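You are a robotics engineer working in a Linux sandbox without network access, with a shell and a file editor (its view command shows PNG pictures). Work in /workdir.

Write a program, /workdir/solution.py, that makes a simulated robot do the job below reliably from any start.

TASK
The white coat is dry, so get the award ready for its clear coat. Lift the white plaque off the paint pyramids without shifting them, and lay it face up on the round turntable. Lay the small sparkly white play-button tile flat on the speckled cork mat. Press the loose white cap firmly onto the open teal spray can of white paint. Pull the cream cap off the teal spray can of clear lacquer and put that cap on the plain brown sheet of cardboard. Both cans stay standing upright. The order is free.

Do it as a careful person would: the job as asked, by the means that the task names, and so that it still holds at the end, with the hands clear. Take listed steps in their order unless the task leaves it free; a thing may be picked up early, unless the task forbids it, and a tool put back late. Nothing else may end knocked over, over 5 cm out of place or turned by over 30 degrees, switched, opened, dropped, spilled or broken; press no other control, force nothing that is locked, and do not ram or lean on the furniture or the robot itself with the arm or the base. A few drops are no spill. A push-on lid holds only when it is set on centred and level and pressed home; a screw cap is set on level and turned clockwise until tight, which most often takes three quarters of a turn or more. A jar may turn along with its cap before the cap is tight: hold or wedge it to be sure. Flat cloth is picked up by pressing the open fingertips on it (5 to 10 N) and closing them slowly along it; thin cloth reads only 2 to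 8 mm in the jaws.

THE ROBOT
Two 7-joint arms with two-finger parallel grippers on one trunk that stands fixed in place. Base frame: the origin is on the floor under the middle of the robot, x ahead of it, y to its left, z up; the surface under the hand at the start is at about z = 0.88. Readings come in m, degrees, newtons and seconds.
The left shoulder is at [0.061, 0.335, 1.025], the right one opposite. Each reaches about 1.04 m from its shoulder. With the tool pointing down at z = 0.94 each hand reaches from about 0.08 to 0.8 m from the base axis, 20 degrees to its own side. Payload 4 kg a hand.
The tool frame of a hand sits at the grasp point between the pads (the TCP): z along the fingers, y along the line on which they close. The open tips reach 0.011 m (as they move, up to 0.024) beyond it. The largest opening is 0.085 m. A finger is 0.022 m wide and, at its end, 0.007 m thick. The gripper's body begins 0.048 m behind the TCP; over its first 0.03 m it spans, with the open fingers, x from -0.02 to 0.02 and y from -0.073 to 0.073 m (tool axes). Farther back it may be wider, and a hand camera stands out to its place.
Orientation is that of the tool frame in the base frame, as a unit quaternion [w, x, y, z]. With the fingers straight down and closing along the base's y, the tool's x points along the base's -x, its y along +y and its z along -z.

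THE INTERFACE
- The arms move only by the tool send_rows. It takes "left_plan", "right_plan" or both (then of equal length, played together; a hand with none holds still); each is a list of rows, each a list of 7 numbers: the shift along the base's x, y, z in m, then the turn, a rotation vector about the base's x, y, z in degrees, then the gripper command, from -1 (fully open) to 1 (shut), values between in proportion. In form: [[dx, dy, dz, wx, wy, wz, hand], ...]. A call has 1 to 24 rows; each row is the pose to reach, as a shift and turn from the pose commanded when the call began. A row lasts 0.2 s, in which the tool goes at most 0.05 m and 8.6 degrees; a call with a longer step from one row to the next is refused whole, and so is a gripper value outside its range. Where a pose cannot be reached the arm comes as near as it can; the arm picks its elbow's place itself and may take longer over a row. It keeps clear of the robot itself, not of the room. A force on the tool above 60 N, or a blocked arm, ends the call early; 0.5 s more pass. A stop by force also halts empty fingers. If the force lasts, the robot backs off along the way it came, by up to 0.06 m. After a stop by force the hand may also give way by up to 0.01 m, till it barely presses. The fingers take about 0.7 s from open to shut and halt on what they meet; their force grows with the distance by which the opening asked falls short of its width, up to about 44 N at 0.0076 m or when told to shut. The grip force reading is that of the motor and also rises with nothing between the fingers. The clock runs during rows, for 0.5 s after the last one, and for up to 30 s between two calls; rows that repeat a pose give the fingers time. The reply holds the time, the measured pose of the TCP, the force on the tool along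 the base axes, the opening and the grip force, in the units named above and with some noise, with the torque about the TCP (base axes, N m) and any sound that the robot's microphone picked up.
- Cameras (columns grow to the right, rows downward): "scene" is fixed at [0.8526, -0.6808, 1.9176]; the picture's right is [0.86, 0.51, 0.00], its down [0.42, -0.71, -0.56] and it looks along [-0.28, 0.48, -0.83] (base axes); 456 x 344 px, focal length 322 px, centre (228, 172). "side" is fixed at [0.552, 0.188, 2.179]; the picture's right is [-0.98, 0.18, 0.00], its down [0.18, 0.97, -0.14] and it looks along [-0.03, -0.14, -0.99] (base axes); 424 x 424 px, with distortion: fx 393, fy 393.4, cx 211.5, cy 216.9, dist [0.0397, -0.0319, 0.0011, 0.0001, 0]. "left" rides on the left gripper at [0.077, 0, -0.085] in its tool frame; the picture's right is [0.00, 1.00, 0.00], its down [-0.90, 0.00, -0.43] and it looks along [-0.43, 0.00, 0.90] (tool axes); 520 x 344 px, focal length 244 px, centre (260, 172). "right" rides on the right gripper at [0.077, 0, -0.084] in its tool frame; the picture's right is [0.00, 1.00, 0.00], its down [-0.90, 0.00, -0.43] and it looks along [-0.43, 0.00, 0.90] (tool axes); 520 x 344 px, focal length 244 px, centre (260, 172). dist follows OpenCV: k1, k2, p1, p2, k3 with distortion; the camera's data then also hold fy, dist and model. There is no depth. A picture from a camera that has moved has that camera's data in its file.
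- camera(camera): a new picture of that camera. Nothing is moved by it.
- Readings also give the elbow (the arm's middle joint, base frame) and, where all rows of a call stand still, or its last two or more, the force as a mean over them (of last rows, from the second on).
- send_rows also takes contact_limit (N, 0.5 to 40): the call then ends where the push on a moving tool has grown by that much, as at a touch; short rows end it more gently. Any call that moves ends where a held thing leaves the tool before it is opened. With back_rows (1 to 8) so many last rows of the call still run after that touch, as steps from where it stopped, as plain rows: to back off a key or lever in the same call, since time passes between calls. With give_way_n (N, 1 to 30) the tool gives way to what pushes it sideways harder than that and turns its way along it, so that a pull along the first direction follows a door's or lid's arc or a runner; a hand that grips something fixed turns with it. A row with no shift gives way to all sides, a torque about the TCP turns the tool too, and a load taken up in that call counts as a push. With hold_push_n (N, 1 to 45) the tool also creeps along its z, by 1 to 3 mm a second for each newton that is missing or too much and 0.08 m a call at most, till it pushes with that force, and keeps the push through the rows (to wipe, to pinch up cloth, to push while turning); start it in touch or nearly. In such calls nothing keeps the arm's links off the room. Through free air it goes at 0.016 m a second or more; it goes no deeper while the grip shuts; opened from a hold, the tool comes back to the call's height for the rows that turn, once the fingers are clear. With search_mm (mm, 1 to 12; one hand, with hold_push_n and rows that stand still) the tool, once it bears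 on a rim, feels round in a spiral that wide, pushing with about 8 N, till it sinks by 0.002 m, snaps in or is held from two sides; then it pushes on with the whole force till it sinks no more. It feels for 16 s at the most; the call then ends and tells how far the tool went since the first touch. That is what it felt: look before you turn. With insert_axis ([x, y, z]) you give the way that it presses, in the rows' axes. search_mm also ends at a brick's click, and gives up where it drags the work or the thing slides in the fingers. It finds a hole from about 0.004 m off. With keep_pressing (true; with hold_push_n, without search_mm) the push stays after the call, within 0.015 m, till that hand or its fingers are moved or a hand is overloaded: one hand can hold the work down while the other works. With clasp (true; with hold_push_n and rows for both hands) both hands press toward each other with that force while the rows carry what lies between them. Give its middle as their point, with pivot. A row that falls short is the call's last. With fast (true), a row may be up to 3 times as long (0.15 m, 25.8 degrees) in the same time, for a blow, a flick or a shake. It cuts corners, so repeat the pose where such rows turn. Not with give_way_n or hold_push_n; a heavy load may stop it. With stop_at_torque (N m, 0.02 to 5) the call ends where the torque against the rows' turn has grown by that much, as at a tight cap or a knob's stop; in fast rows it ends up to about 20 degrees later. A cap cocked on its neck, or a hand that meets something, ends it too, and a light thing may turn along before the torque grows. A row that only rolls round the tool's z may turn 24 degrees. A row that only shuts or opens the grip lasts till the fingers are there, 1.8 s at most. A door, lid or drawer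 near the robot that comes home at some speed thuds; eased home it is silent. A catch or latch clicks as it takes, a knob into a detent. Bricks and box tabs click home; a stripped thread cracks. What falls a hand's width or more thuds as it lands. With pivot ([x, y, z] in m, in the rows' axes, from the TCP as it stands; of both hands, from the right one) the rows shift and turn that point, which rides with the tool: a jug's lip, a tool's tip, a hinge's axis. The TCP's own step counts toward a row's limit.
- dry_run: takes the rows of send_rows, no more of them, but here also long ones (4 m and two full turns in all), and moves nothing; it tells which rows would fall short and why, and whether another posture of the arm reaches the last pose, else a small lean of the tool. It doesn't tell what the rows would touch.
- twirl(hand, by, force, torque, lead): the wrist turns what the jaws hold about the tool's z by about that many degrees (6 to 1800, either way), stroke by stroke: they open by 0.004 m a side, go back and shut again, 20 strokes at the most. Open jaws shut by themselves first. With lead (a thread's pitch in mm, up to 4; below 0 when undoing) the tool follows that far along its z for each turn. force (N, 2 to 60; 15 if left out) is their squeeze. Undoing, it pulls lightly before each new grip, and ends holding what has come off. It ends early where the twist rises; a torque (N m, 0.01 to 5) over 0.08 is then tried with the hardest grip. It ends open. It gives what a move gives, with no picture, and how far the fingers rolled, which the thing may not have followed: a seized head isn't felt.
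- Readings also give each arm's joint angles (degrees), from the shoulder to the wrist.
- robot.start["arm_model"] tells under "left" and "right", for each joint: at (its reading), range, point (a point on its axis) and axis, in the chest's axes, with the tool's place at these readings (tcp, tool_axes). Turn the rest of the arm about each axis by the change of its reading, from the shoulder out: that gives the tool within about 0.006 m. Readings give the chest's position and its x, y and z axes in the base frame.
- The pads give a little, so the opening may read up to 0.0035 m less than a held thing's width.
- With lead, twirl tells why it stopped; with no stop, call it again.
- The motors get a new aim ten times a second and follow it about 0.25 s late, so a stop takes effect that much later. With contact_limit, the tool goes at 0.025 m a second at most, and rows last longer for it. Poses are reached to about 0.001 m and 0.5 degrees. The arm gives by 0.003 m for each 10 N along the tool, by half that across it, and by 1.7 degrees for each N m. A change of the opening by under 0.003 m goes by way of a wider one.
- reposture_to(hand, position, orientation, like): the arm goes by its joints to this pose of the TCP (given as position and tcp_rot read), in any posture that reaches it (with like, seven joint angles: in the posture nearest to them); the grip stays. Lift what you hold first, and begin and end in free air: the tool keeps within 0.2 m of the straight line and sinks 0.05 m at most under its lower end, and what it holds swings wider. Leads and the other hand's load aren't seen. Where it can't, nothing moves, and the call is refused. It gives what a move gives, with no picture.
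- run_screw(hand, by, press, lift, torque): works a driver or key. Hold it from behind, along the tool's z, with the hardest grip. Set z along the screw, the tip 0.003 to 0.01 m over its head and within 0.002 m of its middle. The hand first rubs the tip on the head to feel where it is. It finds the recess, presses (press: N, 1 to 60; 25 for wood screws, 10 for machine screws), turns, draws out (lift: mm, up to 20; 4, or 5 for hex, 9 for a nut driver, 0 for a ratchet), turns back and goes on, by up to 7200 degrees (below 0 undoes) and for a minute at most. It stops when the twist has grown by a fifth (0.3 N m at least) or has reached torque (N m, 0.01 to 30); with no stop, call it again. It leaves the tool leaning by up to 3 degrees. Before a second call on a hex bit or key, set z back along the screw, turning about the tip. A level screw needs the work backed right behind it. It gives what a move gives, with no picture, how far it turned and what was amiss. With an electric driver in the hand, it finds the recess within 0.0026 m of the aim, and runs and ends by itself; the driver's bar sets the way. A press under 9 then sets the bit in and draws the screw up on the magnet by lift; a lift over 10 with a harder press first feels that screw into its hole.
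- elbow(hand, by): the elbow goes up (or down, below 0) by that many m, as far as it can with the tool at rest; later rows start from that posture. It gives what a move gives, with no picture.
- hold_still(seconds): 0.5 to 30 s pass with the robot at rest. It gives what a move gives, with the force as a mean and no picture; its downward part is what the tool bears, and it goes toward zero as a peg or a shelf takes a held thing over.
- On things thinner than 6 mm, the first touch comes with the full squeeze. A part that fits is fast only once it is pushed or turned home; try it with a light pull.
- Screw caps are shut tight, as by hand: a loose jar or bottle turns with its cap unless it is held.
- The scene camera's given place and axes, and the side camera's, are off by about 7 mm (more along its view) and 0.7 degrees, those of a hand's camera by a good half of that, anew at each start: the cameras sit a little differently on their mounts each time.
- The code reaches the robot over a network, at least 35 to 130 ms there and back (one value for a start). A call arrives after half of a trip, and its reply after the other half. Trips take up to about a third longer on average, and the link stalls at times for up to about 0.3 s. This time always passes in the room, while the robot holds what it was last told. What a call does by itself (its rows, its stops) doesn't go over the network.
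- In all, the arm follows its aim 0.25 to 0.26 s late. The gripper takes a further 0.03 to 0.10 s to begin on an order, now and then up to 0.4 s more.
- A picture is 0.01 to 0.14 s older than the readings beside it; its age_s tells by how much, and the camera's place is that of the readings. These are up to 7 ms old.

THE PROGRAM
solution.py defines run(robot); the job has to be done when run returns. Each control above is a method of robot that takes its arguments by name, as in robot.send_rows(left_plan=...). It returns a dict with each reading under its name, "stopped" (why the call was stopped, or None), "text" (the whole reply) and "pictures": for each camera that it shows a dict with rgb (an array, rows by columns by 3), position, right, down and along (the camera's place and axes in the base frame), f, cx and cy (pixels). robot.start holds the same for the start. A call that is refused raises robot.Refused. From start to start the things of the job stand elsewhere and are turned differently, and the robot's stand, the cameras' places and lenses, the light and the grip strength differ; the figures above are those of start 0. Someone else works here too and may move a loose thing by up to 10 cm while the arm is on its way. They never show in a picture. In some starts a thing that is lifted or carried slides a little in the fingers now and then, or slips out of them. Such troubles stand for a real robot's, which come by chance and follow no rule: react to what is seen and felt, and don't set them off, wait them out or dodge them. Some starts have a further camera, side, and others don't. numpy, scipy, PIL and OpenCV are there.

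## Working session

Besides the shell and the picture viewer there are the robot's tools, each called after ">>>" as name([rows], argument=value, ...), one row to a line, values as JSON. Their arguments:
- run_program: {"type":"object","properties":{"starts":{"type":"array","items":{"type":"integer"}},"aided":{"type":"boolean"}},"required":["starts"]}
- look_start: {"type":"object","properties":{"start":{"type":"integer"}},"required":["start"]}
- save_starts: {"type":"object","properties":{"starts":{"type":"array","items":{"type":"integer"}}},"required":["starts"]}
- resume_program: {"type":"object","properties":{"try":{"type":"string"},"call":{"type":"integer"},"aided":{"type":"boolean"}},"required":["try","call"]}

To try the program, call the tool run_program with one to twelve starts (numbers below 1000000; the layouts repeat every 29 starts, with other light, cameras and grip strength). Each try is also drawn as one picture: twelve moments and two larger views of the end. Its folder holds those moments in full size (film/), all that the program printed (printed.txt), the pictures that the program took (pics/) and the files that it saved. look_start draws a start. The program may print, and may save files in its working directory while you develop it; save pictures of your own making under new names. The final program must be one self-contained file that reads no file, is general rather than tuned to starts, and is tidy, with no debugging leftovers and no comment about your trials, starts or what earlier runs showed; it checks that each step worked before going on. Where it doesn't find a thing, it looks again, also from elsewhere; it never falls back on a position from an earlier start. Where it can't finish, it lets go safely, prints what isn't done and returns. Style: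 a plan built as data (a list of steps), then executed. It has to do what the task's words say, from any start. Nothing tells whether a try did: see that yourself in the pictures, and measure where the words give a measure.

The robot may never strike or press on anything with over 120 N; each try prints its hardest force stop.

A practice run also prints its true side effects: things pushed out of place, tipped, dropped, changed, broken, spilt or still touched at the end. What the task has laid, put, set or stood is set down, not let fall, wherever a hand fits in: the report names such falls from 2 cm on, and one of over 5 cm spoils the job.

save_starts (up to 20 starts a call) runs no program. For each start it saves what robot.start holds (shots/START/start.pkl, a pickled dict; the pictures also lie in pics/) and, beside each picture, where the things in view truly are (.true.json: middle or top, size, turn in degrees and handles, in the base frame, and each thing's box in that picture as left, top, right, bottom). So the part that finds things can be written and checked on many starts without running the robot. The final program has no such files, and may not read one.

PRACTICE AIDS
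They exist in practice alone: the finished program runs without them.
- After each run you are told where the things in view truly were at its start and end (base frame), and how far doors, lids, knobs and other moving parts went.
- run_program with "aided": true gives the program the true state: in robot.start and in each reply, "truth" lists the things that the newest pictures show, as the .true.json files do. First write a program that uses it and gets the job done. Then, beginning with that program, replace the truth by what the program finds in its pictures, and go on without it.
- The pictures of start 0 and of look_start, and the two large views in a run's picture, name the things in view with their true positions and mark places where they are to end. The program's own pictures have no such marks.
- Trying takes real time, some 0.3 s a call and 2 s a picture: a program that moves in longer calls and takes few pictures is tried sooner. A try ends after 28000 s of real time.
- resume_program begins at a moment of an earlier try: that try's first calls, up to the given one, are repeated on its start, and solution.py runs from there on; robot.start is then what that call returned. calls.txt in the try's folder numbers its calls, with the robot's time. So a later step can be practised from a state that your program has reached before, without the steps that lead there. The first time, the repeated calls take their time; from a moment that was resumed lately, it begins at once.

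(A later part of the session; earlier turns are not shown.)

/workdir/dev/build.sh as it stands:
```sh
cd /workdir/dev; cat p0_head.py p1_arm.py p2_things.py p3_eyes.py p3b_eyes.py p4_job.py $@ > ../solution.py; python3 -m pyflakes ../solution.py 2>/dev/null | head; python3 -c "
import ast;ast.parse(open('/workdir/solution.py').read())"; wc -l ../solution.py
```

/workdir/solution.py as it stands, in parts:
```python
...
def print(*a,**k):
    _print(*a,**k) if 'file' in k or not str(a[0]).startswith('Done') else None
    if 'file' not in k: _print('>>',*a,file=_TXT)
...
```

View /workdir/runs/025_start144/film.png

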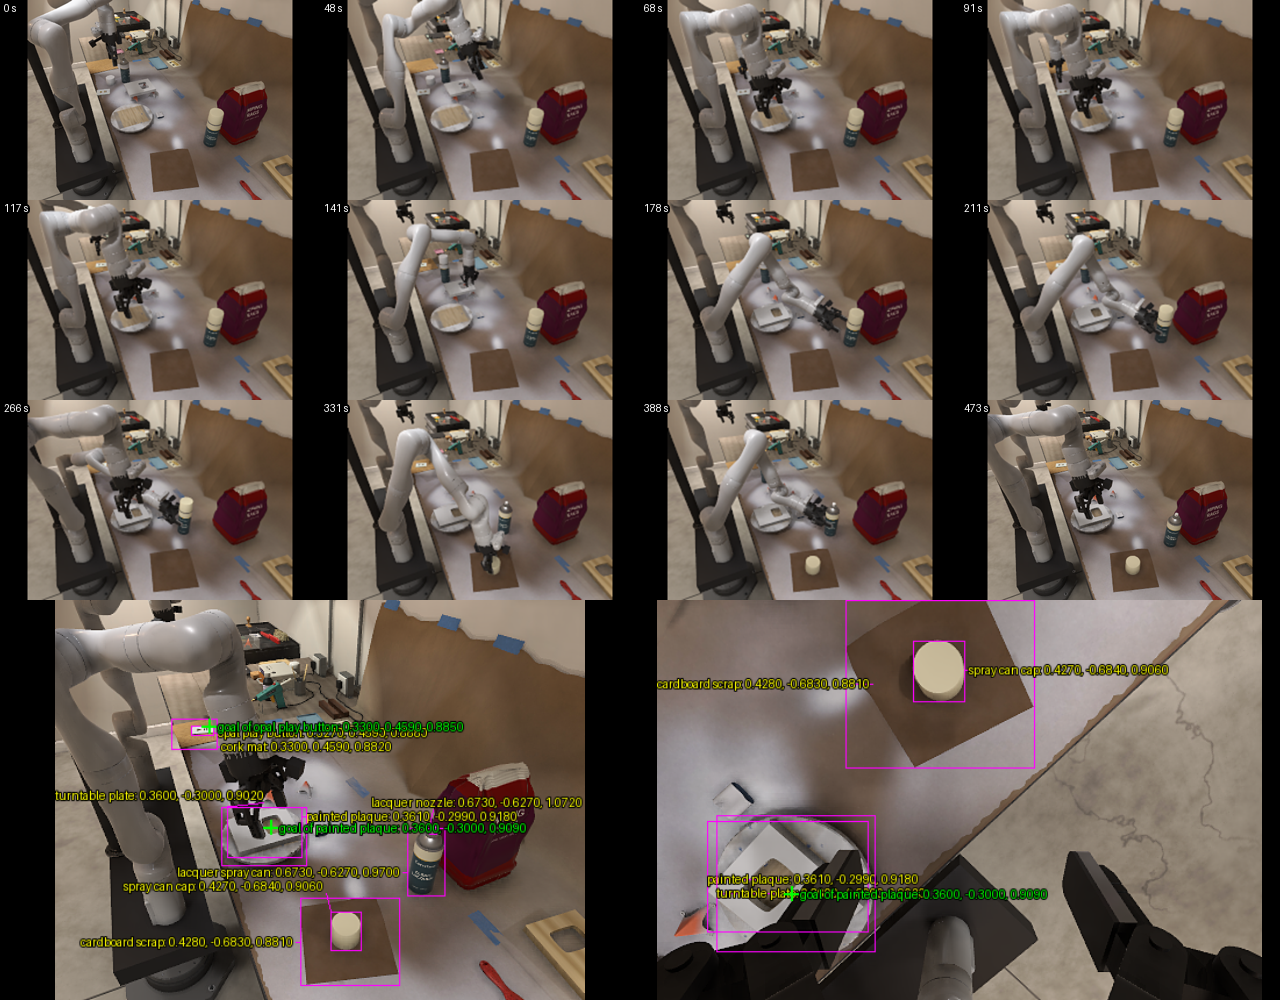

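```bash
cd /workdir/dev; cat p2_things.py p3b_eyes.py
```

```text
# ---------------------------------------------------------------- the things

def ring(z, a, b=None, squareness=2.0, face=90.0, middle=0.0, hole=False):
    """Points along a level edge, |x/a|^s + |y/b|^s = 1, in a thing's own axes.

    A row holds a point, its tangent and the normals of the two faces that meet
    there: the upright wall, and a face whose normal rises by `face` degrees.
    """
    angle = np.linspace(0, 2 * np.pi, 721)
    unit = np.column_stack([np.cos(angle), np.sin(angle)])
    line = unit * (a, b or a) / np.linalg.norm(unit, squareness, axis=1, keepdims=True)
    way = np.append(0, np.cumsum(np.linalg.norm(np.diff(line, axis=0), axis=1)))
    count = int(np.clip(way[-1] / 0.005, 24, 100))
    picks = np.searchsorted(way, (np.arange(count) + 0.5) * way[-1] / count)
    tangents = np.pad(line[picks + 1] - line[picks - 1], ((0, 0), (0, 1)))
    tangents /= np.linalg.norm(tangents, axis=1, keepdims=True)
    walls = np.cross(tangents, UP) * (-1 if hole else 1)
    faces = np.cos(np.radians(face)) * walls + np.sin(np.radians(face)) * UP
    points = np.column_stack([line[picks] + (middle, 0), np.full(count, z)])
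    return np.stack([points, tangents, walls, faces], axis=1)


@dataclass(eq=False)
class Thing:
    """A box of half sizes `half` or a cylinder of `radius`, with the edges that it shows."""
    name: str
    half: tuple
    radius: float
    height: float
    rings: tuple = ()
    patches: tuple = ()
    foot: np.ndarray = field(default_factory=lambda: UP * TABLE)
    rot: np.ndarray = field(default_factory=lambda: np.eye(3))
    found: bool = False
    fallen: bool = False

    @property
    def yaw(self):
        return bearing(self.rot[:, 0])

    @property
    def lean(self):
        return float(np.degrees(np.arccos(np.clip(self.rot[2, 2], -1, 1))))

    @property
    def middle(self):
        return self.point(z=self.height / 2)

    @property
    def size(self):
        """The radius of the ball that holds it."""
        return float(np.hypot(length(self.half) + self.radius, self.height / 2))

    @property
    def bottom(self):
        rises = np.abs(self.rot[2])
        return (self.middle[2] - rises @ (*self.half, self.height / 2)
                - self.radius * length(rises[:2]))

    @property
    def top(self):
        return 2 * self.middle[2] - self.bottom

    def point(self, x=0.0, y=0.0, z=0.0):
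        return self.foot + self.rot @ [x, y, z]

    def moved(self, step):
        """A copy, shifted by step[:3] and turned about its middle by step[3:]."""
        rot = turn(step[3:]) @ self.rot
        return replace(self, rot=rot, foot=self.middle + step[:3] - rot[:, 2] * self.height / 2)

    def place_like(self, other):
        self.foot, self.rot = other.foot, other.rot

    def beside(self, points):
        """How far points lie outside its walls; below 0 inside."""
        out = np.abs((points - self.foot) @ self.rot[:, :2]) - self.half
        return (np.linalg.norm(np.maximum(out, 0), axis=-1) + np.minimum(out.max(axis=-1), 0)
                - self.radius)

    def distance(self, points):
        beside = self.beside(points)
        beyond = np.abs((points - self.middle) @ self.rot[:, 2]) - self.height / 2
        outside = np.hypot(np.maximum(beside, 0), np.maximum(beyond, 0))
        return outside + np.minimum(np.maximum(beside, beyond), 0)

    def rim_points(self):
        return self.foot + np.concatenate(self.rings)[::2, 0] @ self.rot.T

    def outline(self, eye):
        """The points and tangents of the edges that face an eye."""
        eye = (eye - self.foot) @ self.rot
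        edges = np.concatenate(self.rings)
        toward = eye - edges[:, 0]
        toward /= np.linalg.norm(toward, axis=1, keepdims=True)
        edges = edges[np.einsum("nfk,nk->nf", edges[:, 2:], toward).max(axis=1) > 0.08, :2]
        if self.radius and length(eye[:2]) > 1.25 * self.radius:
            aside = np.degrees(np.arccos(self.radius / length(eye[:2])))
            flanks = [(self.radius * level(bearing(eye) + side * aside) + UP * z, UP)
                      for side in (-1, 1)
                      for z in np.arange(0.004, min(self.height, CAN_RIM) - 0.006, 0.005)]
            edges = np.concatenate([edges, flanks])
        return self.foot + edges[:, 0] @ self.rot.T, edges[:, 1] @ self.rot.T


CAN_RIM = 0.156
CAN_OF = {"white cap": "white can", "cream cap": "lacquer can"}
PYRAMID_HEIGHT = 0.047
WINDOW_MIDDLE, WINDOW_HALF = 0.029, (0.0275, 0.04)

# Colours, as logarithms: red over blue, their mean over green, brightness and speckle.
WHITE, CREAM = (0.01, -0.01, 5.2, -5.05), (0.16, -0.06, 5.15, -5.05)
TEAL, SPARKLY = (-0.07, -0.03, 4.3, -4.1), (-0.03, -0.01, 5.3, -3.7)
CORK, BROWN, WOOD = (0.5, -0.065, 4.9, -4.2), (0.35, 0.0, 4.5, -4.6), (0.27, -0.05, 5.1, -4.7)
SHADE = np.array([0.05, 0.0, -0.35, 0.25])
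COLOUR_SPREAD = (0.15, 0.04, 0.7, 0.9)


def top_patch(colour, z, a, b, middle=0.0):
    """Spots on a level face, each with its normal, and their colour."""
    steps = np.linspace(-1, 1, 5)
    return np.array([((middle + a * x, b * y, z), UP) for x, y in product(steps, steps)]), colour


def wall_patch(colour, radius, *heights):
    return np.array([(radius * level(angle) + UP * z, level(angle))
                     for angle, z in product(range(0, 360, 20), heights)]), colour


def slab(name, a, b, height, patch, squareness=60.0, more=()):
    return Thing(name, (a, b), 0.0, height, [ring(height, a, b, squareness), *more], [patch])


def plaque_shape():
    rings = [ring(z, *WINDOW_HALF, 5.1, face, WINDOW_MIDDLE, hole=True)
             for z, face in ((0.0192, 90), (0.0, -90))]
    return slab("plaque", 0.089, 0.073, 0.0192, top_patch(WHITE, 0.019, 0.03, 0.06, -0.045),
                more=[*rings, ring(0.0, 0.089, 0.073, 60.0, -90)])


def cap_rings(z):
    """The edges of a cap whose rim is at that height."""
    return [ring(z, 0.0325, face=-90), ring(z + 0.048, 0.0325, face=45), ring(z + 0.0508, 0.0305)]


def cap_shape(name, colour):
    patches = [top_patch(colour, 0.0508, 0.018, 0.018), wall_patch(colour + SHADE, 0.0325, 0.025)]
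    return Thing(name, (0, 0), 0.0325, 0.0508, cap_rings(0.0), patches)


@dataclass(eq=False)
class Can(Thing):
    """A spray can.  `home` is where it stood, while it is set aside."""
    colour: tuple = WHITE
    capped: bool = False
    home: np.ndarray = None

    def set_capped(self, capped):
        self.capped = capped
        self.rings = [ring(0.003, 0.033, face=-90), ring(0.121, 0.0333, face=0)]
        self.patches = [wall_patch(TEAL, 0.033, 0.01, 0.05, 0.11),
                        wall_patch(self.colour + SHADE / 2, 0.033, 0.137)]
        if capped:
            self.rings += [ring(0.151, 0.033, face=0), *cap_rings(CAN_RIM)]
            self.patches.append(top_patch(self.colour, 0.206, 0.018, 0.018))
        else:
            self.rings += [ring(0.152, 0.0328, face=50), ring(0.1972, 0.0074)]
        return self


@dataclass(eq=False)
class Heap:
    """An obstacle with upright walls; a row of `walls` holds a wall's normal and offset."""
    walls: np.ndarray
    top: float

    def distance(self, points):
        beside = (points[..., :2] @ self.walls[:, :2].T + self.walls[:, 2]).max(axis=-1)
        return np.maximum(beside, points[..., 2] - self.top)


def pads(arm):
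    """The outline of a hand's finger pads, as its own camera sees them."""
    tip, inner = tip_reach(arm.opening), arm.opening / 2 + 0.00025
    lines = [((0.0084, inner + 0.0015, tip), (0.0084, inner + 0.006, tip), 6),
             ((0.008, inner, tip), (-0.007, inner, tip), 8),
             ((-0.011, inner, tip - 0.005), (-0.011, inner, tip - 0.033), 12),
             ((0.0084, inner + 0.0082, tip - 0.002), (0.0084, inner + 0.0082, tip - 0.009), 5)]
    rows = np.array([(point, np.subtract(b, a), -UP, -UP)
                     for a, b, count in lines for point in np.linspace(a, b, count)])
    return Thing("pads", (0, 0), 0.0, 0.0, [rows, rows * (1, -1, 1)], [], arm.position, arm.rot)


def the_things():
    """In the order of the search: the capped can first, as an open can's outline fits it too."""
    return {thing.name: thing for thing in (
        Can("lacquer can", (0, 0), 0.033, 0.206, colour=CREAM).set_capped(True),
        Can("white can", (0, 0), 0.033, 0.206, colour=WHITE).set_capped(False),
        Thing("turntable", (0, 0), 0.12, 0.028, [ring(0.028, 0.12)],
              [top_patch(WOOD, 0.028, 0.045, 0.045)]),
        replace(plaque_shape(), foot=UP * (TABLE + PYRAMID_HEIGHT)),
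        cap_shape("white cap", WHITE),
        slab("tile", 0.045, 0.0326, 0.0055, top_patch(SPARKLY, 0.006, 0.038, 0.026), 16.0),
        slab("mat", 0.1145, 0.11, 0.005, top_patch(CORK, 0.005, 0.095, 0.095)),
        slab("cardboard", 0.1005, 0.097, 0.001, top_patch(BROWN, 0.001, 0.08, 0.08)),
        cap_shape("cream cap", CREAM))}


# ------------------------------------------------------------------ the eyes

def red_bag(views):
    """The big red bag of rags, from where all the views show red just above the table."""
    axes = np.arange(0.3, 1.2, 0.005), np.arange(-1.1, 0.9, 0.005), [TABLE + 0.02]
    grid = np.stack(np.meshgrid(*axes), axis=-1)[:, :, 0]
    red, seen = np.zeros((2, *grid.shape[:2]))
    for view in views:
        mask = np.uint8(255) * ((view.colours - view.camera.cast) @ (0.5, 1, 0, 0) > 0.55)
        mask = cv2.morphologyEx(mask, cv2.MORPH_CLOSE, np.ones((15, 15), np.uint8))
        usable = sample(view.usable, view.pixels(grid)) > 250
        seen += usable
        red += usable & (sample(mask, view.pixels(grid)) > 127)
    _, labels, sizes, _ = cv2.connectedComponentsWithStats(np.uint8((red > 0) & (red == seen)))
    return [Heap(ConvexHull(grid[labels == label, :2]).equations, TABLE + 0.27)
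            for label in range(1, len(sizes)) if sizes[label, cv2.CC_STAT_AREA] > 250]


class Eyes:
    """Keeps the things' places up to date from the hand cameras' pictures."""
    STILL_THERE, FOUND, SURE = 0.32, 0.43, 0.55

    def __init__(self, link, arms, things):
        self.link, self.arms, self.things = link, arms, things
        self.cameras = {name: Camera() for name in arms}
        self.table_edge = WORK_AREA[0][0]

    def picture(self, arm):
        return self.link.call("camera", camera=arm.name)["pictures"][arm.name]

    def view(self, arm, picture=None):
        """A view of the table, past whatever the hand holds."""
        return View(picture or self.picture(arm), self.cameras[arm.name], arm, self.things.values(),
                    [arm.load.thing] if arm.load else [])

    def survey(self, views, wanted):
        """Find the cameras' true poses, and the wanted things, in views of the whole table."""
        pad_views = [calibrate_on_pads([view for view in views if view.camera is camera])
                     for camera in self.cameras.values()]
        for thing in wanted:
            thing.found = False
        chart = Chart(views, *WORK_AREA)
        for thing in wanted:
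            self.adopt(thing, self.fits(thing, chart), self.FOUND)
        found = [thing for thing in wanted if thing.found]
        adjust([thing for thing in found if thing.height > 0.002], views, pad_views)
        self.table_edge = min((thing.foot[0] - thing.radius - 0.02 for thing in found),
                              default=self.table_edge)

    @staticmethod
    def adopt(thing, fits, needed):
        """Take over the best of the fits (score, copy), if it is good enough."""
        score, fit = max(fits, key=lambda pair: pair[0], default=(0, None))
        if score >= needed:
            thing.place_like(fit)
            thing.found = True
        return score >= needed

    def others(self, thing):
        return [other for other in self.things.values() if other.found and other.name != thing.name]

    def stances(self, thing):
        """Copies of a thing in the ways that it may rest."""
        if not thing.fallen:
            return [thing]
        heights = {TABLE} | {other.top for other in self.others(thing)
                             if 0.01 < other.height < 0.03}
        if thing.name == "plaque":
            heights |= {TABLE + 0.014, TABLE + PYRAMID_HEIGHT}
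        leans = (0, 90) if thing.height < 0.1 and thing.radius else (0,)
        copies = [replace(thing, rot=turn([0, lean, 0])) for lean in leans]
        return [replace(each, foot=each.foot + UP * (z - each.bottom))
                for each, z in product(copies, heights)]

    def rested(self, thing):
        """The thing, set on the sheet or mat that lies under its middle."""
        if thing.fallen and thing.bottom < TABLE + 0.006:
            tops = [other.top for other in self.others(thing)
                    if other.top < TABLE + 0.007 and other.beside(thing.middle) < 0]
            return replace(thing, foot=thing.foot + UP * (max([TABLE, *tops]) - thing.bottom))
        return thing

    def could_rest(self, thing):
        """Whether a thing would be over the table, within no other and, if it fell, borne up."""
        others = [other for other in self.others(thing) if other.height > 0.002]
        borne = thing.bottom < TABLE + 0.006 or thing.name == "plaque" or not thing.fallen or any(
            other.distance(thing.middle) < thing.size for other in others)
        points = np.vstack([thing.middle, thing.rim_points()])
        return (borne and thing.middle[0] > self.table_edge - 0.03
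                and all(other.distance(points).min() > -0.007 for other in others))

    def fits(self, thing, chart):
        """The likely places of a thing on a chart, each with its rating."""
        guesses = [self.rested(guess) for stance in self.stances(thing)
                   for guess in chart.guesses(stance, 4)]
        fits = [settle(guess, chart.views, sliding(guess, 0.003))
                for guess in guesses if self.could_rest(guess)]
        return [(rating(fit, chart.views), fit) for fit in fits]

    def look(self, arm, thing):
        """Take a picture, and place the thing by it; gives whether it was seen."""
        views = [self.view(arm)]
        for other in self.others(thing):
            held = any(each.holds(other) for each in self.arms.values())
            if other.height > 0.015 and not held and self.has_left(other, views):
                around = Chart.around(other.middle, 0.13, views)
                self.adopt(other, self.fits(other, around), self.SURE)
        near = settle(thing, views, sliding(thing, 0.003))
        score = rating(near, views)
        fits = self.fits(thing, Chart.around(thing.middle, 0.13, views))
        return (self.adopt(thing, fits, max(score + 0.05, self.FOUND))
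                or self.adopt(thing, [(score, near)], self.STILL_THERE))

    def has_left(self, thing, views):
        points = thing.outline(views[0].eye)[0]
        return (views[0].shows(points, thing).mean() > 0.6
                and rating(settle(thing, views, sliding(thing, 0.002)), views) < self.STILL_THERE)

    @staticmethod
    def leaning(thing, angles):
        """Copies of a thing that lean by these angles to all sides, clear of the table."""
        upright = replace(thing, rot=turn(UP * thing.yaw) if thing.lean > 45 else thing.rot)
        upright.foot = upright.foot + thing.middle - upright.middle
        leans = [(0, 0, 0), *(angle * level(way) for angle in angles for way in range(0, 360, 45))]
        copies = [upright.moved(np.array([0, 0, 0, *lean])) for lean in leans]
        return [replace(each, foot=each.foot + UP * max(TABLE - each.bottom, 0)) for each in copies]

    def search(self, thing, chart):
        """Look for a lost thing.  One that fell may lean, and a cap may be on its can."""
        views, fits = chart.views, sorted(self.fits(thing, chart), key=lambda pair: -pair[0])
        if thing.fallen:
            angles = (25, 50, 75) if thing.name in CAN_OF else (8, 18)
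            starts = [[fit, *self.leaning(fit, angles)] for _, fit in fits[:4]]
            starts += [self.leaning(replace(thing, foot=can.point(z=CAN_RIM), rot=np.eye(3)),
                                    (12, 30))
                       for can in self.others(thing) if CAN_OF.get(thing.name) == can.name]
            freedom = np.diag([0.005] * 3 + [np.degrees(0.005 / thing.size)] * 3)
            tilted = [best_fit(copies, views, freedom) for copies in starts]
            fits += [(rating(fit, views) - 0.04, fit) for fit in tilted
                     if fit.bottom > TABLE - 0.005
                     and (fit.bottom > TABLE + 0.1 or self.could_rest(fit))]
        else:
            unmoved = settle(thing, views, sliding(thing, 0.003))
            fits.append((rating(unmoved, views), unmoved))
        return self.adopt(thing, fits, self.FOUND)

    def look_in_hand(self, arm):
        """See how the load sits in the fingers."""
        views = [View(self.picture(arm), self.cameras[arm.name], arm, [])]
        thing, steps, was_loose = arm.load.thing, slipping(arm), arm.load.loose
        starts = [thing.moved(x * steps[0] + z * steps[2])
                  for x, z in product((0, -2.5, 2.5), repeat=2)]
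        starts += [replace(thing, foot=thing.foot - UP * drop) for drop in (0.014, 0.021, 0.028)
                   if drop < thing.height]
        shifted = best_fit(starts, views, steps[:3])
        turned = best_fit([thing, shifted], views, steps)
        fits = [(edge_rating(shifted, views), shifted), (edge_rating(turned, views) - 0.07, turned)]
        if self.adopt(thing, fits, self.STILL_THERE):
            arm.hold(thing)
        if arm.load.loose and not was_loose:
            raise Slip(f"the {thing.name} has slid far in the fingers")
```

```bash
cd /workdir/dev; cat p3_eyes.py
```

```text
# ------------------------------------------------------------------ pictures

def sample(image, pixels):
    """The image at a two-dimensional array of pixel positions."""
    return cv2.remap(image, (pixels - 0.5).astype(np.float32), None, cv2.INTER_LINEAR,
                     borderMode=cv2.BORDER_REPLICATE)


def colours_of(shades):
    red, green, blue = np.moveaxis(shades, -1, 0)
    colours = np.dstack([red - blue, (red + blue) / 2 - green, (red + green + blue) / 3])
    smooth = cv2.GaussianBlur(colours, (0, 0), 1.5)
    warmth, tint, _ = np.moveaxis(colours - smooth, -1, 0)
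    speckle = cv2.medianBlur(np.sqrt(warmth ** 2 / 2 + 2 * tint ** 2), 5)
    return np.dstack([smooth, np.log(speckle + 0.003)])


@dataclass
class Camera:
    """What is learnt of a hand camera: the step from its given pose, and its colour cast."""
    mount: np.ndarray = field(default_factory=lambda: np.zeros(6))
    cast: np.ndarray = field(default_factory=lambda: np.zeros(4))


class View:
    """A picture from a hand camera, with what is known to hide parts of it."""
    REACH = 22

    def __init__(self, picture, camera, arm, things, hiding=()):
        self.shades = np.log(np.asarray(picture["rgb"], np.float32) + 16)
        self.colours = colours_of(self.shades)
        self.given_eye = np.array(picture["position"], float)
        self.given_axes = np.column_stack([picture[key] for key in ("right", "down", "along")])
        self.focal, self.centre = picture["f"], np.array([picture["cx"], picture["cy"]])
        self.camera, self.things = camera, things
        self.hulls = arm.hulls() + [thing.rim_points() for thing in hiding]
        self.pads, self.balls = pads(arm), arm.partner.balls_now()
        self.update()

    def update(self):
        """Take over the camera's newest correction, and mask the gripper."""
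        self.eye = self.given_eye + self.given_axes @ self.camera.mount[:3]
        self.axes = self.given_axes @ turn(self.camera.mount[3:])
        self.usable = np.zeros(self.shades.shape[:2], np.uint8)
        self.usable[2:-2, 2:-2] = 255
        for hull in self.hulls:
            corners = cv2.convexHull(self.pixels(hull).astype(np.int32))
            cv2.fillConvexPoly(self.usable, corners, 0)
            cv2.polylines(self.usable, [corners], True, 0, 7)

    def pixels(self, points):
        local = (points - self.eye) @ self.axes
        return self.centre + self.focal * local[..., :2] / np.maximum(local[..., 2:], 1e-3)

    def shows(self, points, thing):
        """Which points of a thing are in the picture, with nothing known before them."""
        shown = sample(self.usable, self.pixels(points)[None])[0] > 250
        rays = points[shown] - self.eye
        reach = np.linalg.norm(rays, axis=1, keepdims=True)
        rays /= reach

        def passing(middles, radii):
            along = rays @ (middles - self.eye).T
            near = np.sum((middles - self.eye) ** 2, axis=1) - along ** 2 < radii ** 2
            return along, near & (along > 0) & (along < reach + radii)

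        hidden = passing(self.balls[:, :3], self.balls[:, 3] + 0.004)[1].any(axis=1)
        for blocker in self.things:
            if (not blocker.found or blocker.name == thing.name
                    or blocker.top < thing.bottom + 0.003):
                continue
            along, near = passing(blocker.middle[None], blocker.size)
            near = near[:, 0]
            if near.any() and blocker.distance(thing.middle) > 0:
                depths = along[near] + np.linspace(-1, 1, 31) * blocker.size
                gaps = blocker.distance(self.eye + rays[near, None] * depths[..., None])
                hidden[near] |= np.any((gaps < 0.002) & (depths < reach[near] - 0.008), axis=1)
        shown[shown] = ~hidden
        return shown

    def likeness(self, thing, spots, colour):
        """For each spot that is in view and not washed out, how like that colour it is."""
        points, normals = thing.foot + spots[:, 0] @ thing.rot.T, spots[:, 1] @ thing.rot.T
        toward = self.eye - points
        seen = sample(self.colours, self.pixels(points)[None])[0] - self.camera.cast
        shown = np.sum(toward * normals, axis=1) > 0.15 * np.linalg.norm(toward, axis=1)
        shown &= self.shows(points, thing) & (seen[:, 2] < 5.56)
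        return np.exp(-0.5 * np.sum(((seen[shown] - colour) / COLOUR_SPREAD) ** 2, axis=1))

    def edges(self, thing):
        """What the picture shows across a thing's outline.

        For each point in view: how far a step of the thing, and one of the camera, moves it
        across the outline, and the strength and exact place of each edge within REACH pixels.
        """
        points, tangents = thing.outline(self.eye)
        shown = self.shows(points, thing) if len(points) else []
        points, tangents = points[shown], tangents[shown]
        if not len(points):
            return *np.zeros((2, 0, 6)), *np.zeros((2, 0, 2 * self.REACH + 1))
        pixels = self.pixels(points)
        slopes = np.dstack([self.pixels(points + step) - pixels
                            for step in 1e-5 * np.eye(3)]) / 1e-5
        along = np.einsum("npk,nk->np", slopes, tangents)
        along /= np.linalg.norm(along, axis=1, keepdims=True)
        across = along[:, ::-1] * (1, -1)
        offsets = np.arange(-self.REACH - 2, self.REACH + 3)
        lines = pixels[:, None] + offsets[:, None] * across[:, None]
        strips = np.array([sample(self.shades, lines + aside * along[:, None])
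                           for aside in range(-3, 4)])
        mean = strips.mean(axis=0)
        step = np.linalg.norm(mean[:, 2:] - mean[:, :-2], axis=2)
        clutter = np.linalg.norm(strips[2:] - strips[:-2], axis=3).mean(axis=0)[:, 2:-2]
        before, at, after = step[:, :-2], step[:, 1:-1], step[:, 2:]
        sharp = at - minimum_filter1d(step, 7, axis=1)[:, 1:-1]
        peaks = (at >= before) & (at > after) & (sample(self.usable, lines[:, 2:-2]) > 0)
        strength = peaks * sharp / (sharp + clutter + 0.03)
        bulge = np.maximum(4 * at - 2 * (before + after), 1e-6)
        place = offsets[2:-2] + peaks * (after - before) / bulge
        push = np.einsum("npk,np->nk", slopes, across)
        by_thing = np.hstack([push, np.radians(np.cross(points - thing.middle, push))])
        by_camera = -np.hstack([push @ self.axes,
                                np.radians(np.cross(points - self.eye, push)) @ self.axes])
        return by_thing, by_camera, strength, place


# ------------------------------------------------------------ fitting shapes

def all_edges(thing, views):
    return [np.concatenate(parts) for parts in zip(*(view.edges(thing) for view in views))]


def nearest_edges(strength, place, width):
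    """For each point the weight and place of the edge that most likely belongs to it."""
    weights = strength * np.exp(-0.5 * (place / width) ** 2)
    best = np.arange(len(weights)), weights.argmax(axis=1)
    return weights[best], place[best]


def settle(thing, views, freedom):
    """The thing, moved onto the edges near it.  The rows of `freedom` are likely steps."""
    dice, gone = np.random.default_rng(0), np.zeros(len(freedom))
    offsets = np.arange(-2 * View.REACH, 2 * View.REACH + 1) / 2
    for share, width in ((1.0, 2.5), (0.35, 1.5), (0.12, 1.0)):
        by_thing, _, strength, place = all_edges(thing, views)
        fits = np.zeros((len(strength), len(offsets)), np.float32)
        for column in range(strength.shape[1]):
            rows = np.nonzero(strength[:, column] > 0.05)[0]
            spread = np.exp(-0.5 * ((place[rows, column, None] - offsets) / width) ** 2)
            fits[rows] = np.maximum(fits[rows], strength[rows, column, None] * spread)
        fits[:, [0, -1]] = 0
        steps = share * dice.normal(size=(60 * len(freedom) ** 2, len(freedom)))
        steps[0] = 0
        columns = np.rint(2 * (steps @ freedom @ by_thing.T + View.REACH)).astype(int)
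        gains = fits[np.arange(len(fits)), np.clip(columns, 0, len(offsets) - 1)].sum(axis=1)
        step = steps[np.argmax(gains - 0.5 * np.sum((gone + steps) ** 2, axis=1))]
        thing, gone = thing.moved(step @ freedom), gone + step
    for width in (1.5, 1.0):
        by_thing, _, strength, place = all_edges(thing, views)
        weights, offsets = nearest_edges(strength, place, width)
        slopes = by_thing @ freedom.T
        step = np.linalg.solve(slopes.T * weights @ slopes + np.eye(len(freedom)),
                               slopes.T @ (weights * offsets) - gone)
        thing, gone = thing.moved(step @ freedom), gone + step
    return thing


def sliding(thing, shift):
    """Likely steps of a thing that keeps its height and lean."""
    steps = np.diag([shift, shift, 0, 0, 0, np.degrees(shift / thing.size)])
    return steps[[0, 1]] if thing.radius and abs(thing.rot[2, 2]) > 0.999 else steps[[0, 1, 5]]


def slipping(arm):
    """Likely steps of a thing between the fingers."""
    shifts, turns = arm.rot * (0.003, 0.0015, 0.003), arm.rot * (1.0, 5.0, 1.0)
    return np.block([[shifts.T, np.zeros((3, 3))], [np.zeros((3, 3)), turns.T]])


def colour_rating(thing, views):
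    patches = [np.concatenate([view.likeness(thing, *patch) for view in views])
               for patch in thing.patches]
    return min([1.0] + [(likeness.sum() + 2) / (len(likeness) + 3) for likeness in patches])


def edge_rating(thing, views):
    _, _, strength, place = all_edges(thing, views)
    return nearest_edges(strength, place, 1.5)[0].sum() / (len(strength) + 10)


def rating(thing, views):
    """How well edges and colours bear out a thing's place, from 0 to 1."""
    return edge_rating(thing, views) * min(colour_rating(thing, views) / 0.5, 1.0)


def best_fit(starts, views, freedom):
    fits = [settle(start, views, freedom) for start in starts]
    fits = sorted(fits, key=lambda fit: -edge_rating(fit, views))[:3]
    return max((settle(fit, views, freedom) for fit in fits),
               key=lambda fit: edge_rating(fit, views))


class Chart:
    """The edges that some views show on level planes over a part of the table."""
    CELL, MARGIN = 0.003, 54

    def __init__(self, views, low, high):
        self.views, self.planes = views, {}
        margin = self.CELL * self.MARGIN
        axes = [np.arange(a - margin, b + margin, self.CELL) for a, b in zip(low, high)]
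        self.grid = np.stack(np.meshgrid(*axes, [0.0], indexing="ij"), axis=-1)[:, :, 0]

    @classmethod
    def around(cls, point, reach, views):
        return cls(views, point[:2] - reach, point[:2] + reach)

    def plane(self, z):
        """The mean edge in each cell, as a vector at twice the angle of its normal."""
        if z not in self.planes:
            total, count = 0.0, 0.4
            for view in self.views:
                pixels = view.pixels(self.grid + UP * z)
                shades = sample(view.shades, pixels)
                usable = cv2.erode(sample(view.usable, pixels), None) > 250
                x, y = (cv2.Sobel(shades, -1, *order) / 4 for order in ((0, 1), (1, 0)))
                x, y = (slope - cv2.GaussianBlur(slope, (0, 0), 2.0) for slope in (x, y))
                xx, xy, yy = (np.einsum("ijc,ijc->ij", *pair) for pair in ((x, x), (x, y), (y, y)))
                size = np.sqrt(xx + yy + 1e-9)
                total += usable * (xx - yy + 2j * xy) / (size * (size + 0.1))
                count += usable
            edges = (total / count).astype(np.complex64)
            self.planes[z] = cv2.GaussianBlur(np.dstack([edges.real, edges.imag]), (0, 0), 0.7)
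        return self.planes[z]

    def match(self, thing):
        """For each place of the thing's middle, how well its rings lie on edges."""
        edges = np.concatenate(thing.rings)[:, :2] @ thing.rot.T
        points, tangents = edges[:, 0] + thing.foot, edges[:, 1]
        if thing.lean > 45:
            points, tangents = thing.outline(thing.middle + 0.25 * UP)
        points = points - thing.middle * (1, 1, 0)
        normals = (tangents[:, 1] - 1j * tangents[:, 0]) ** 2
        cells = np.rint(points[:, :2] / self.CELL).astype(int) + self.MARGIN
        layers, total = np.rint(points[:, 2] / 0.005), 0.0
        for layer in np.unique(layers):
            pattern = np.zeros((2 * self.MARGIN + 1,) * 2, np.complex64)
            np.add.at(pattern, tuple(cells[layers == layer].T), normals[layers == layer])
            pattern = np.dstack([pattern.real, pattern.imag])
            total += cv2.matchTemplate(self.plane(0.005 * layer), pattern, cv2.TM_CCORR)
        return total / len(points)

    def guesses(self, thing, count):
        """The most likely places and turns of a thing that keeps its height and lean."""
        steps = sliding(thing, 0.007)
        full = 360 if len(thing.rings) > 1 and not thing.radius else 180
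        yaws = np.arange(0, full, steps[2, 5]) if len(steps) == 3 else [0.0]
        turned = [thing.moved(np.array([0, 0, 0, 0, 0, yaw])) for yaw in yaws]
        matches = np.array([self.match(each) for each in turned])
        best = matches.max(axis=0)
        peaks = np.argwhere((best == maximum_filter(best, 7)) & (best > 0.06))
        found = []
        for row, column in sorted(peaks, key=lambda cell: -best[tuple(cell)])[:8 * count]:
            each = turned[matches[:, row, column].argmax()]
            shift = self.grid[row + self.MARGIN, column + self.MARGIN] - each.middle * (1, 1, 0)
            each = replace(each, foot=each.foot + shift)
            found.append((best[row, column] * colour_rating(each, self.views), each))
        return [each for _, each in sorted(found, key=lambda pair: -pair[0])[:count]]


def calibrate_on_pads(views):
    """Find a camera's place from its own finger pads; gives the picture that shows them best."""
    camera, lit = views[0].camera, copy(views[0])
    lit.shades, lit.hulls = np.max([view.shades for view in views], axis=0), []
    lit.balls, lit.things = np.zeros((0, 4)), []
    lit.update()
    freedom = np.pad((lit.axes * (0.003, 0.003, 0.004)).T, ((0, 0), (0, 3)))
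    fits = [replace(lit.pads, foot=lit.pads.foot + depth * lit.axes[:, 2])
            for depth in np.linspace(-0.016, 0.016, 5)]
    for _ in range(2):
        fits = [settle(fit, [lit], freedom) for fit in fits]
    best = max(fits, key=lambda fit: rating(fit, [lit]))
    camera.mount[:3] = (lit.pads.foot - best.foot) @ lit.axes
    colours = np.concatenate([view.colours[view.usable > 0] for view in views])
    bright = colours[colours[:, 2] > np.percentile(colours[:, 2], 65)]
    camera.cast[:2] = np.median(bright[:, :2], axis=0)
    for view in (lit, *views):
        view.update()
    return lit


def adjust(things, views, pad_views):
    """Fit the cameras' poses and the things' places to all the views together."""
    cameras = [view.camera for view in pad_views]
    columns = {id(each): slice(6 * k, 6 * k + 6) for k, each in enumerate([*cameras, *things])}
    spreads = np.concatenate([np.tile((0.003, 0.003, 0.007, 0.3, 0.3, 0.3), len(cameras)),
                              *(sliding(thing, 0.01).sum(axis=0) + 1e-7 for thing in things)])
    sights = [(view, thing, 1.0) for view, thing in product(views, things)]
    sights += [(view, view.pads, 8.0) for view in pad_views]
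    for width in (4.0, 3.0, 2.0, 1.5, 1.2, 1.0):
        normal = np.diag(spreads ** -2.0)
        pull = -normal @ np.concatenate([*(camera.mount for camera in cameras),
                                         np.zeros(6 * len(things))])
        for view, thing, trust in sights:
            by_thing, by_camera, strength, place = view.edges(thing)
            weights, offsets = nearest_edges(strength, place, width)
            slopes = np.zeros((len(weights), len(spreads)))
            slopes[:, columns[id(view.camera)]] = by_camera
            if id(thing) in columns:
                slopes[:, columns[id(thing)]] = by_thing
            normal += trust * slopes.T * weights @ slopes / width ** 2
            pull += trust * slopes.T @ (weights * offsets) / width ** 2
        step = np.linalg.solve(normal, pull)
        for camera in cameras:
            camera.mount += step[columns[id(camera)]]
        for thing in things:
            thing.place_like(thing.moved(step[columns[id(thing)]]))
        for view in (*views, *pad_views):
            view.update()
```

```bash
cd /workdir/dev; sh build.sh; awk 'length>100' ../solution.py; grep -n -i "truth\|open(\|pickle\|trace\|start [0-9]\|TODO\|debug" ../solution.py; python3 - <<'E'
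import ast,re,collections
s=open('/workdir/solution.py').read(); t=ast.parse(s)
defs=set()
for n in ast.walk(t):
    if isinstance(n,(ast.FunctionDef,ast.ClassDef)): defs.add(n.name)
    if isinstance(n,ast.Name) and isinstance(n.ctx,ast.Store): defs.add(n.id)
    if isinstance(n,ast.alias): defs.add(n.asname or n.name)
    if isinstance(n,ast.Attribute) and isinstance(n.ctx,ast.Store): defs.add(n.attr)
c=collections.Counter(re.findall(r'\w+',s))
print('used once:',[d for d in defs if c[d]<2])
E
md5sum ../solution.py; cp ../solution.py final_v1.py; ls /workdir/runs | sed 's/.*start//' | sort -n | uniq | tr '\n' ' '
```

```text
1901 ../solution.py
used once: ['run']
abe227cdb37988c235f62249d7674ddc  ../solution.py
0 1 2 3 4 5 6 7 8 9 10 11 12 13 14 15 17 18 19 20 21 22 23 24 25 26 28 36 37 38 41 43 47 48 55 57 66 67 68 72 81 84 86 88 95 96 100 103 106 112 113 114 115 119 124 125 131 133 135 139 142 143 144 173 
```

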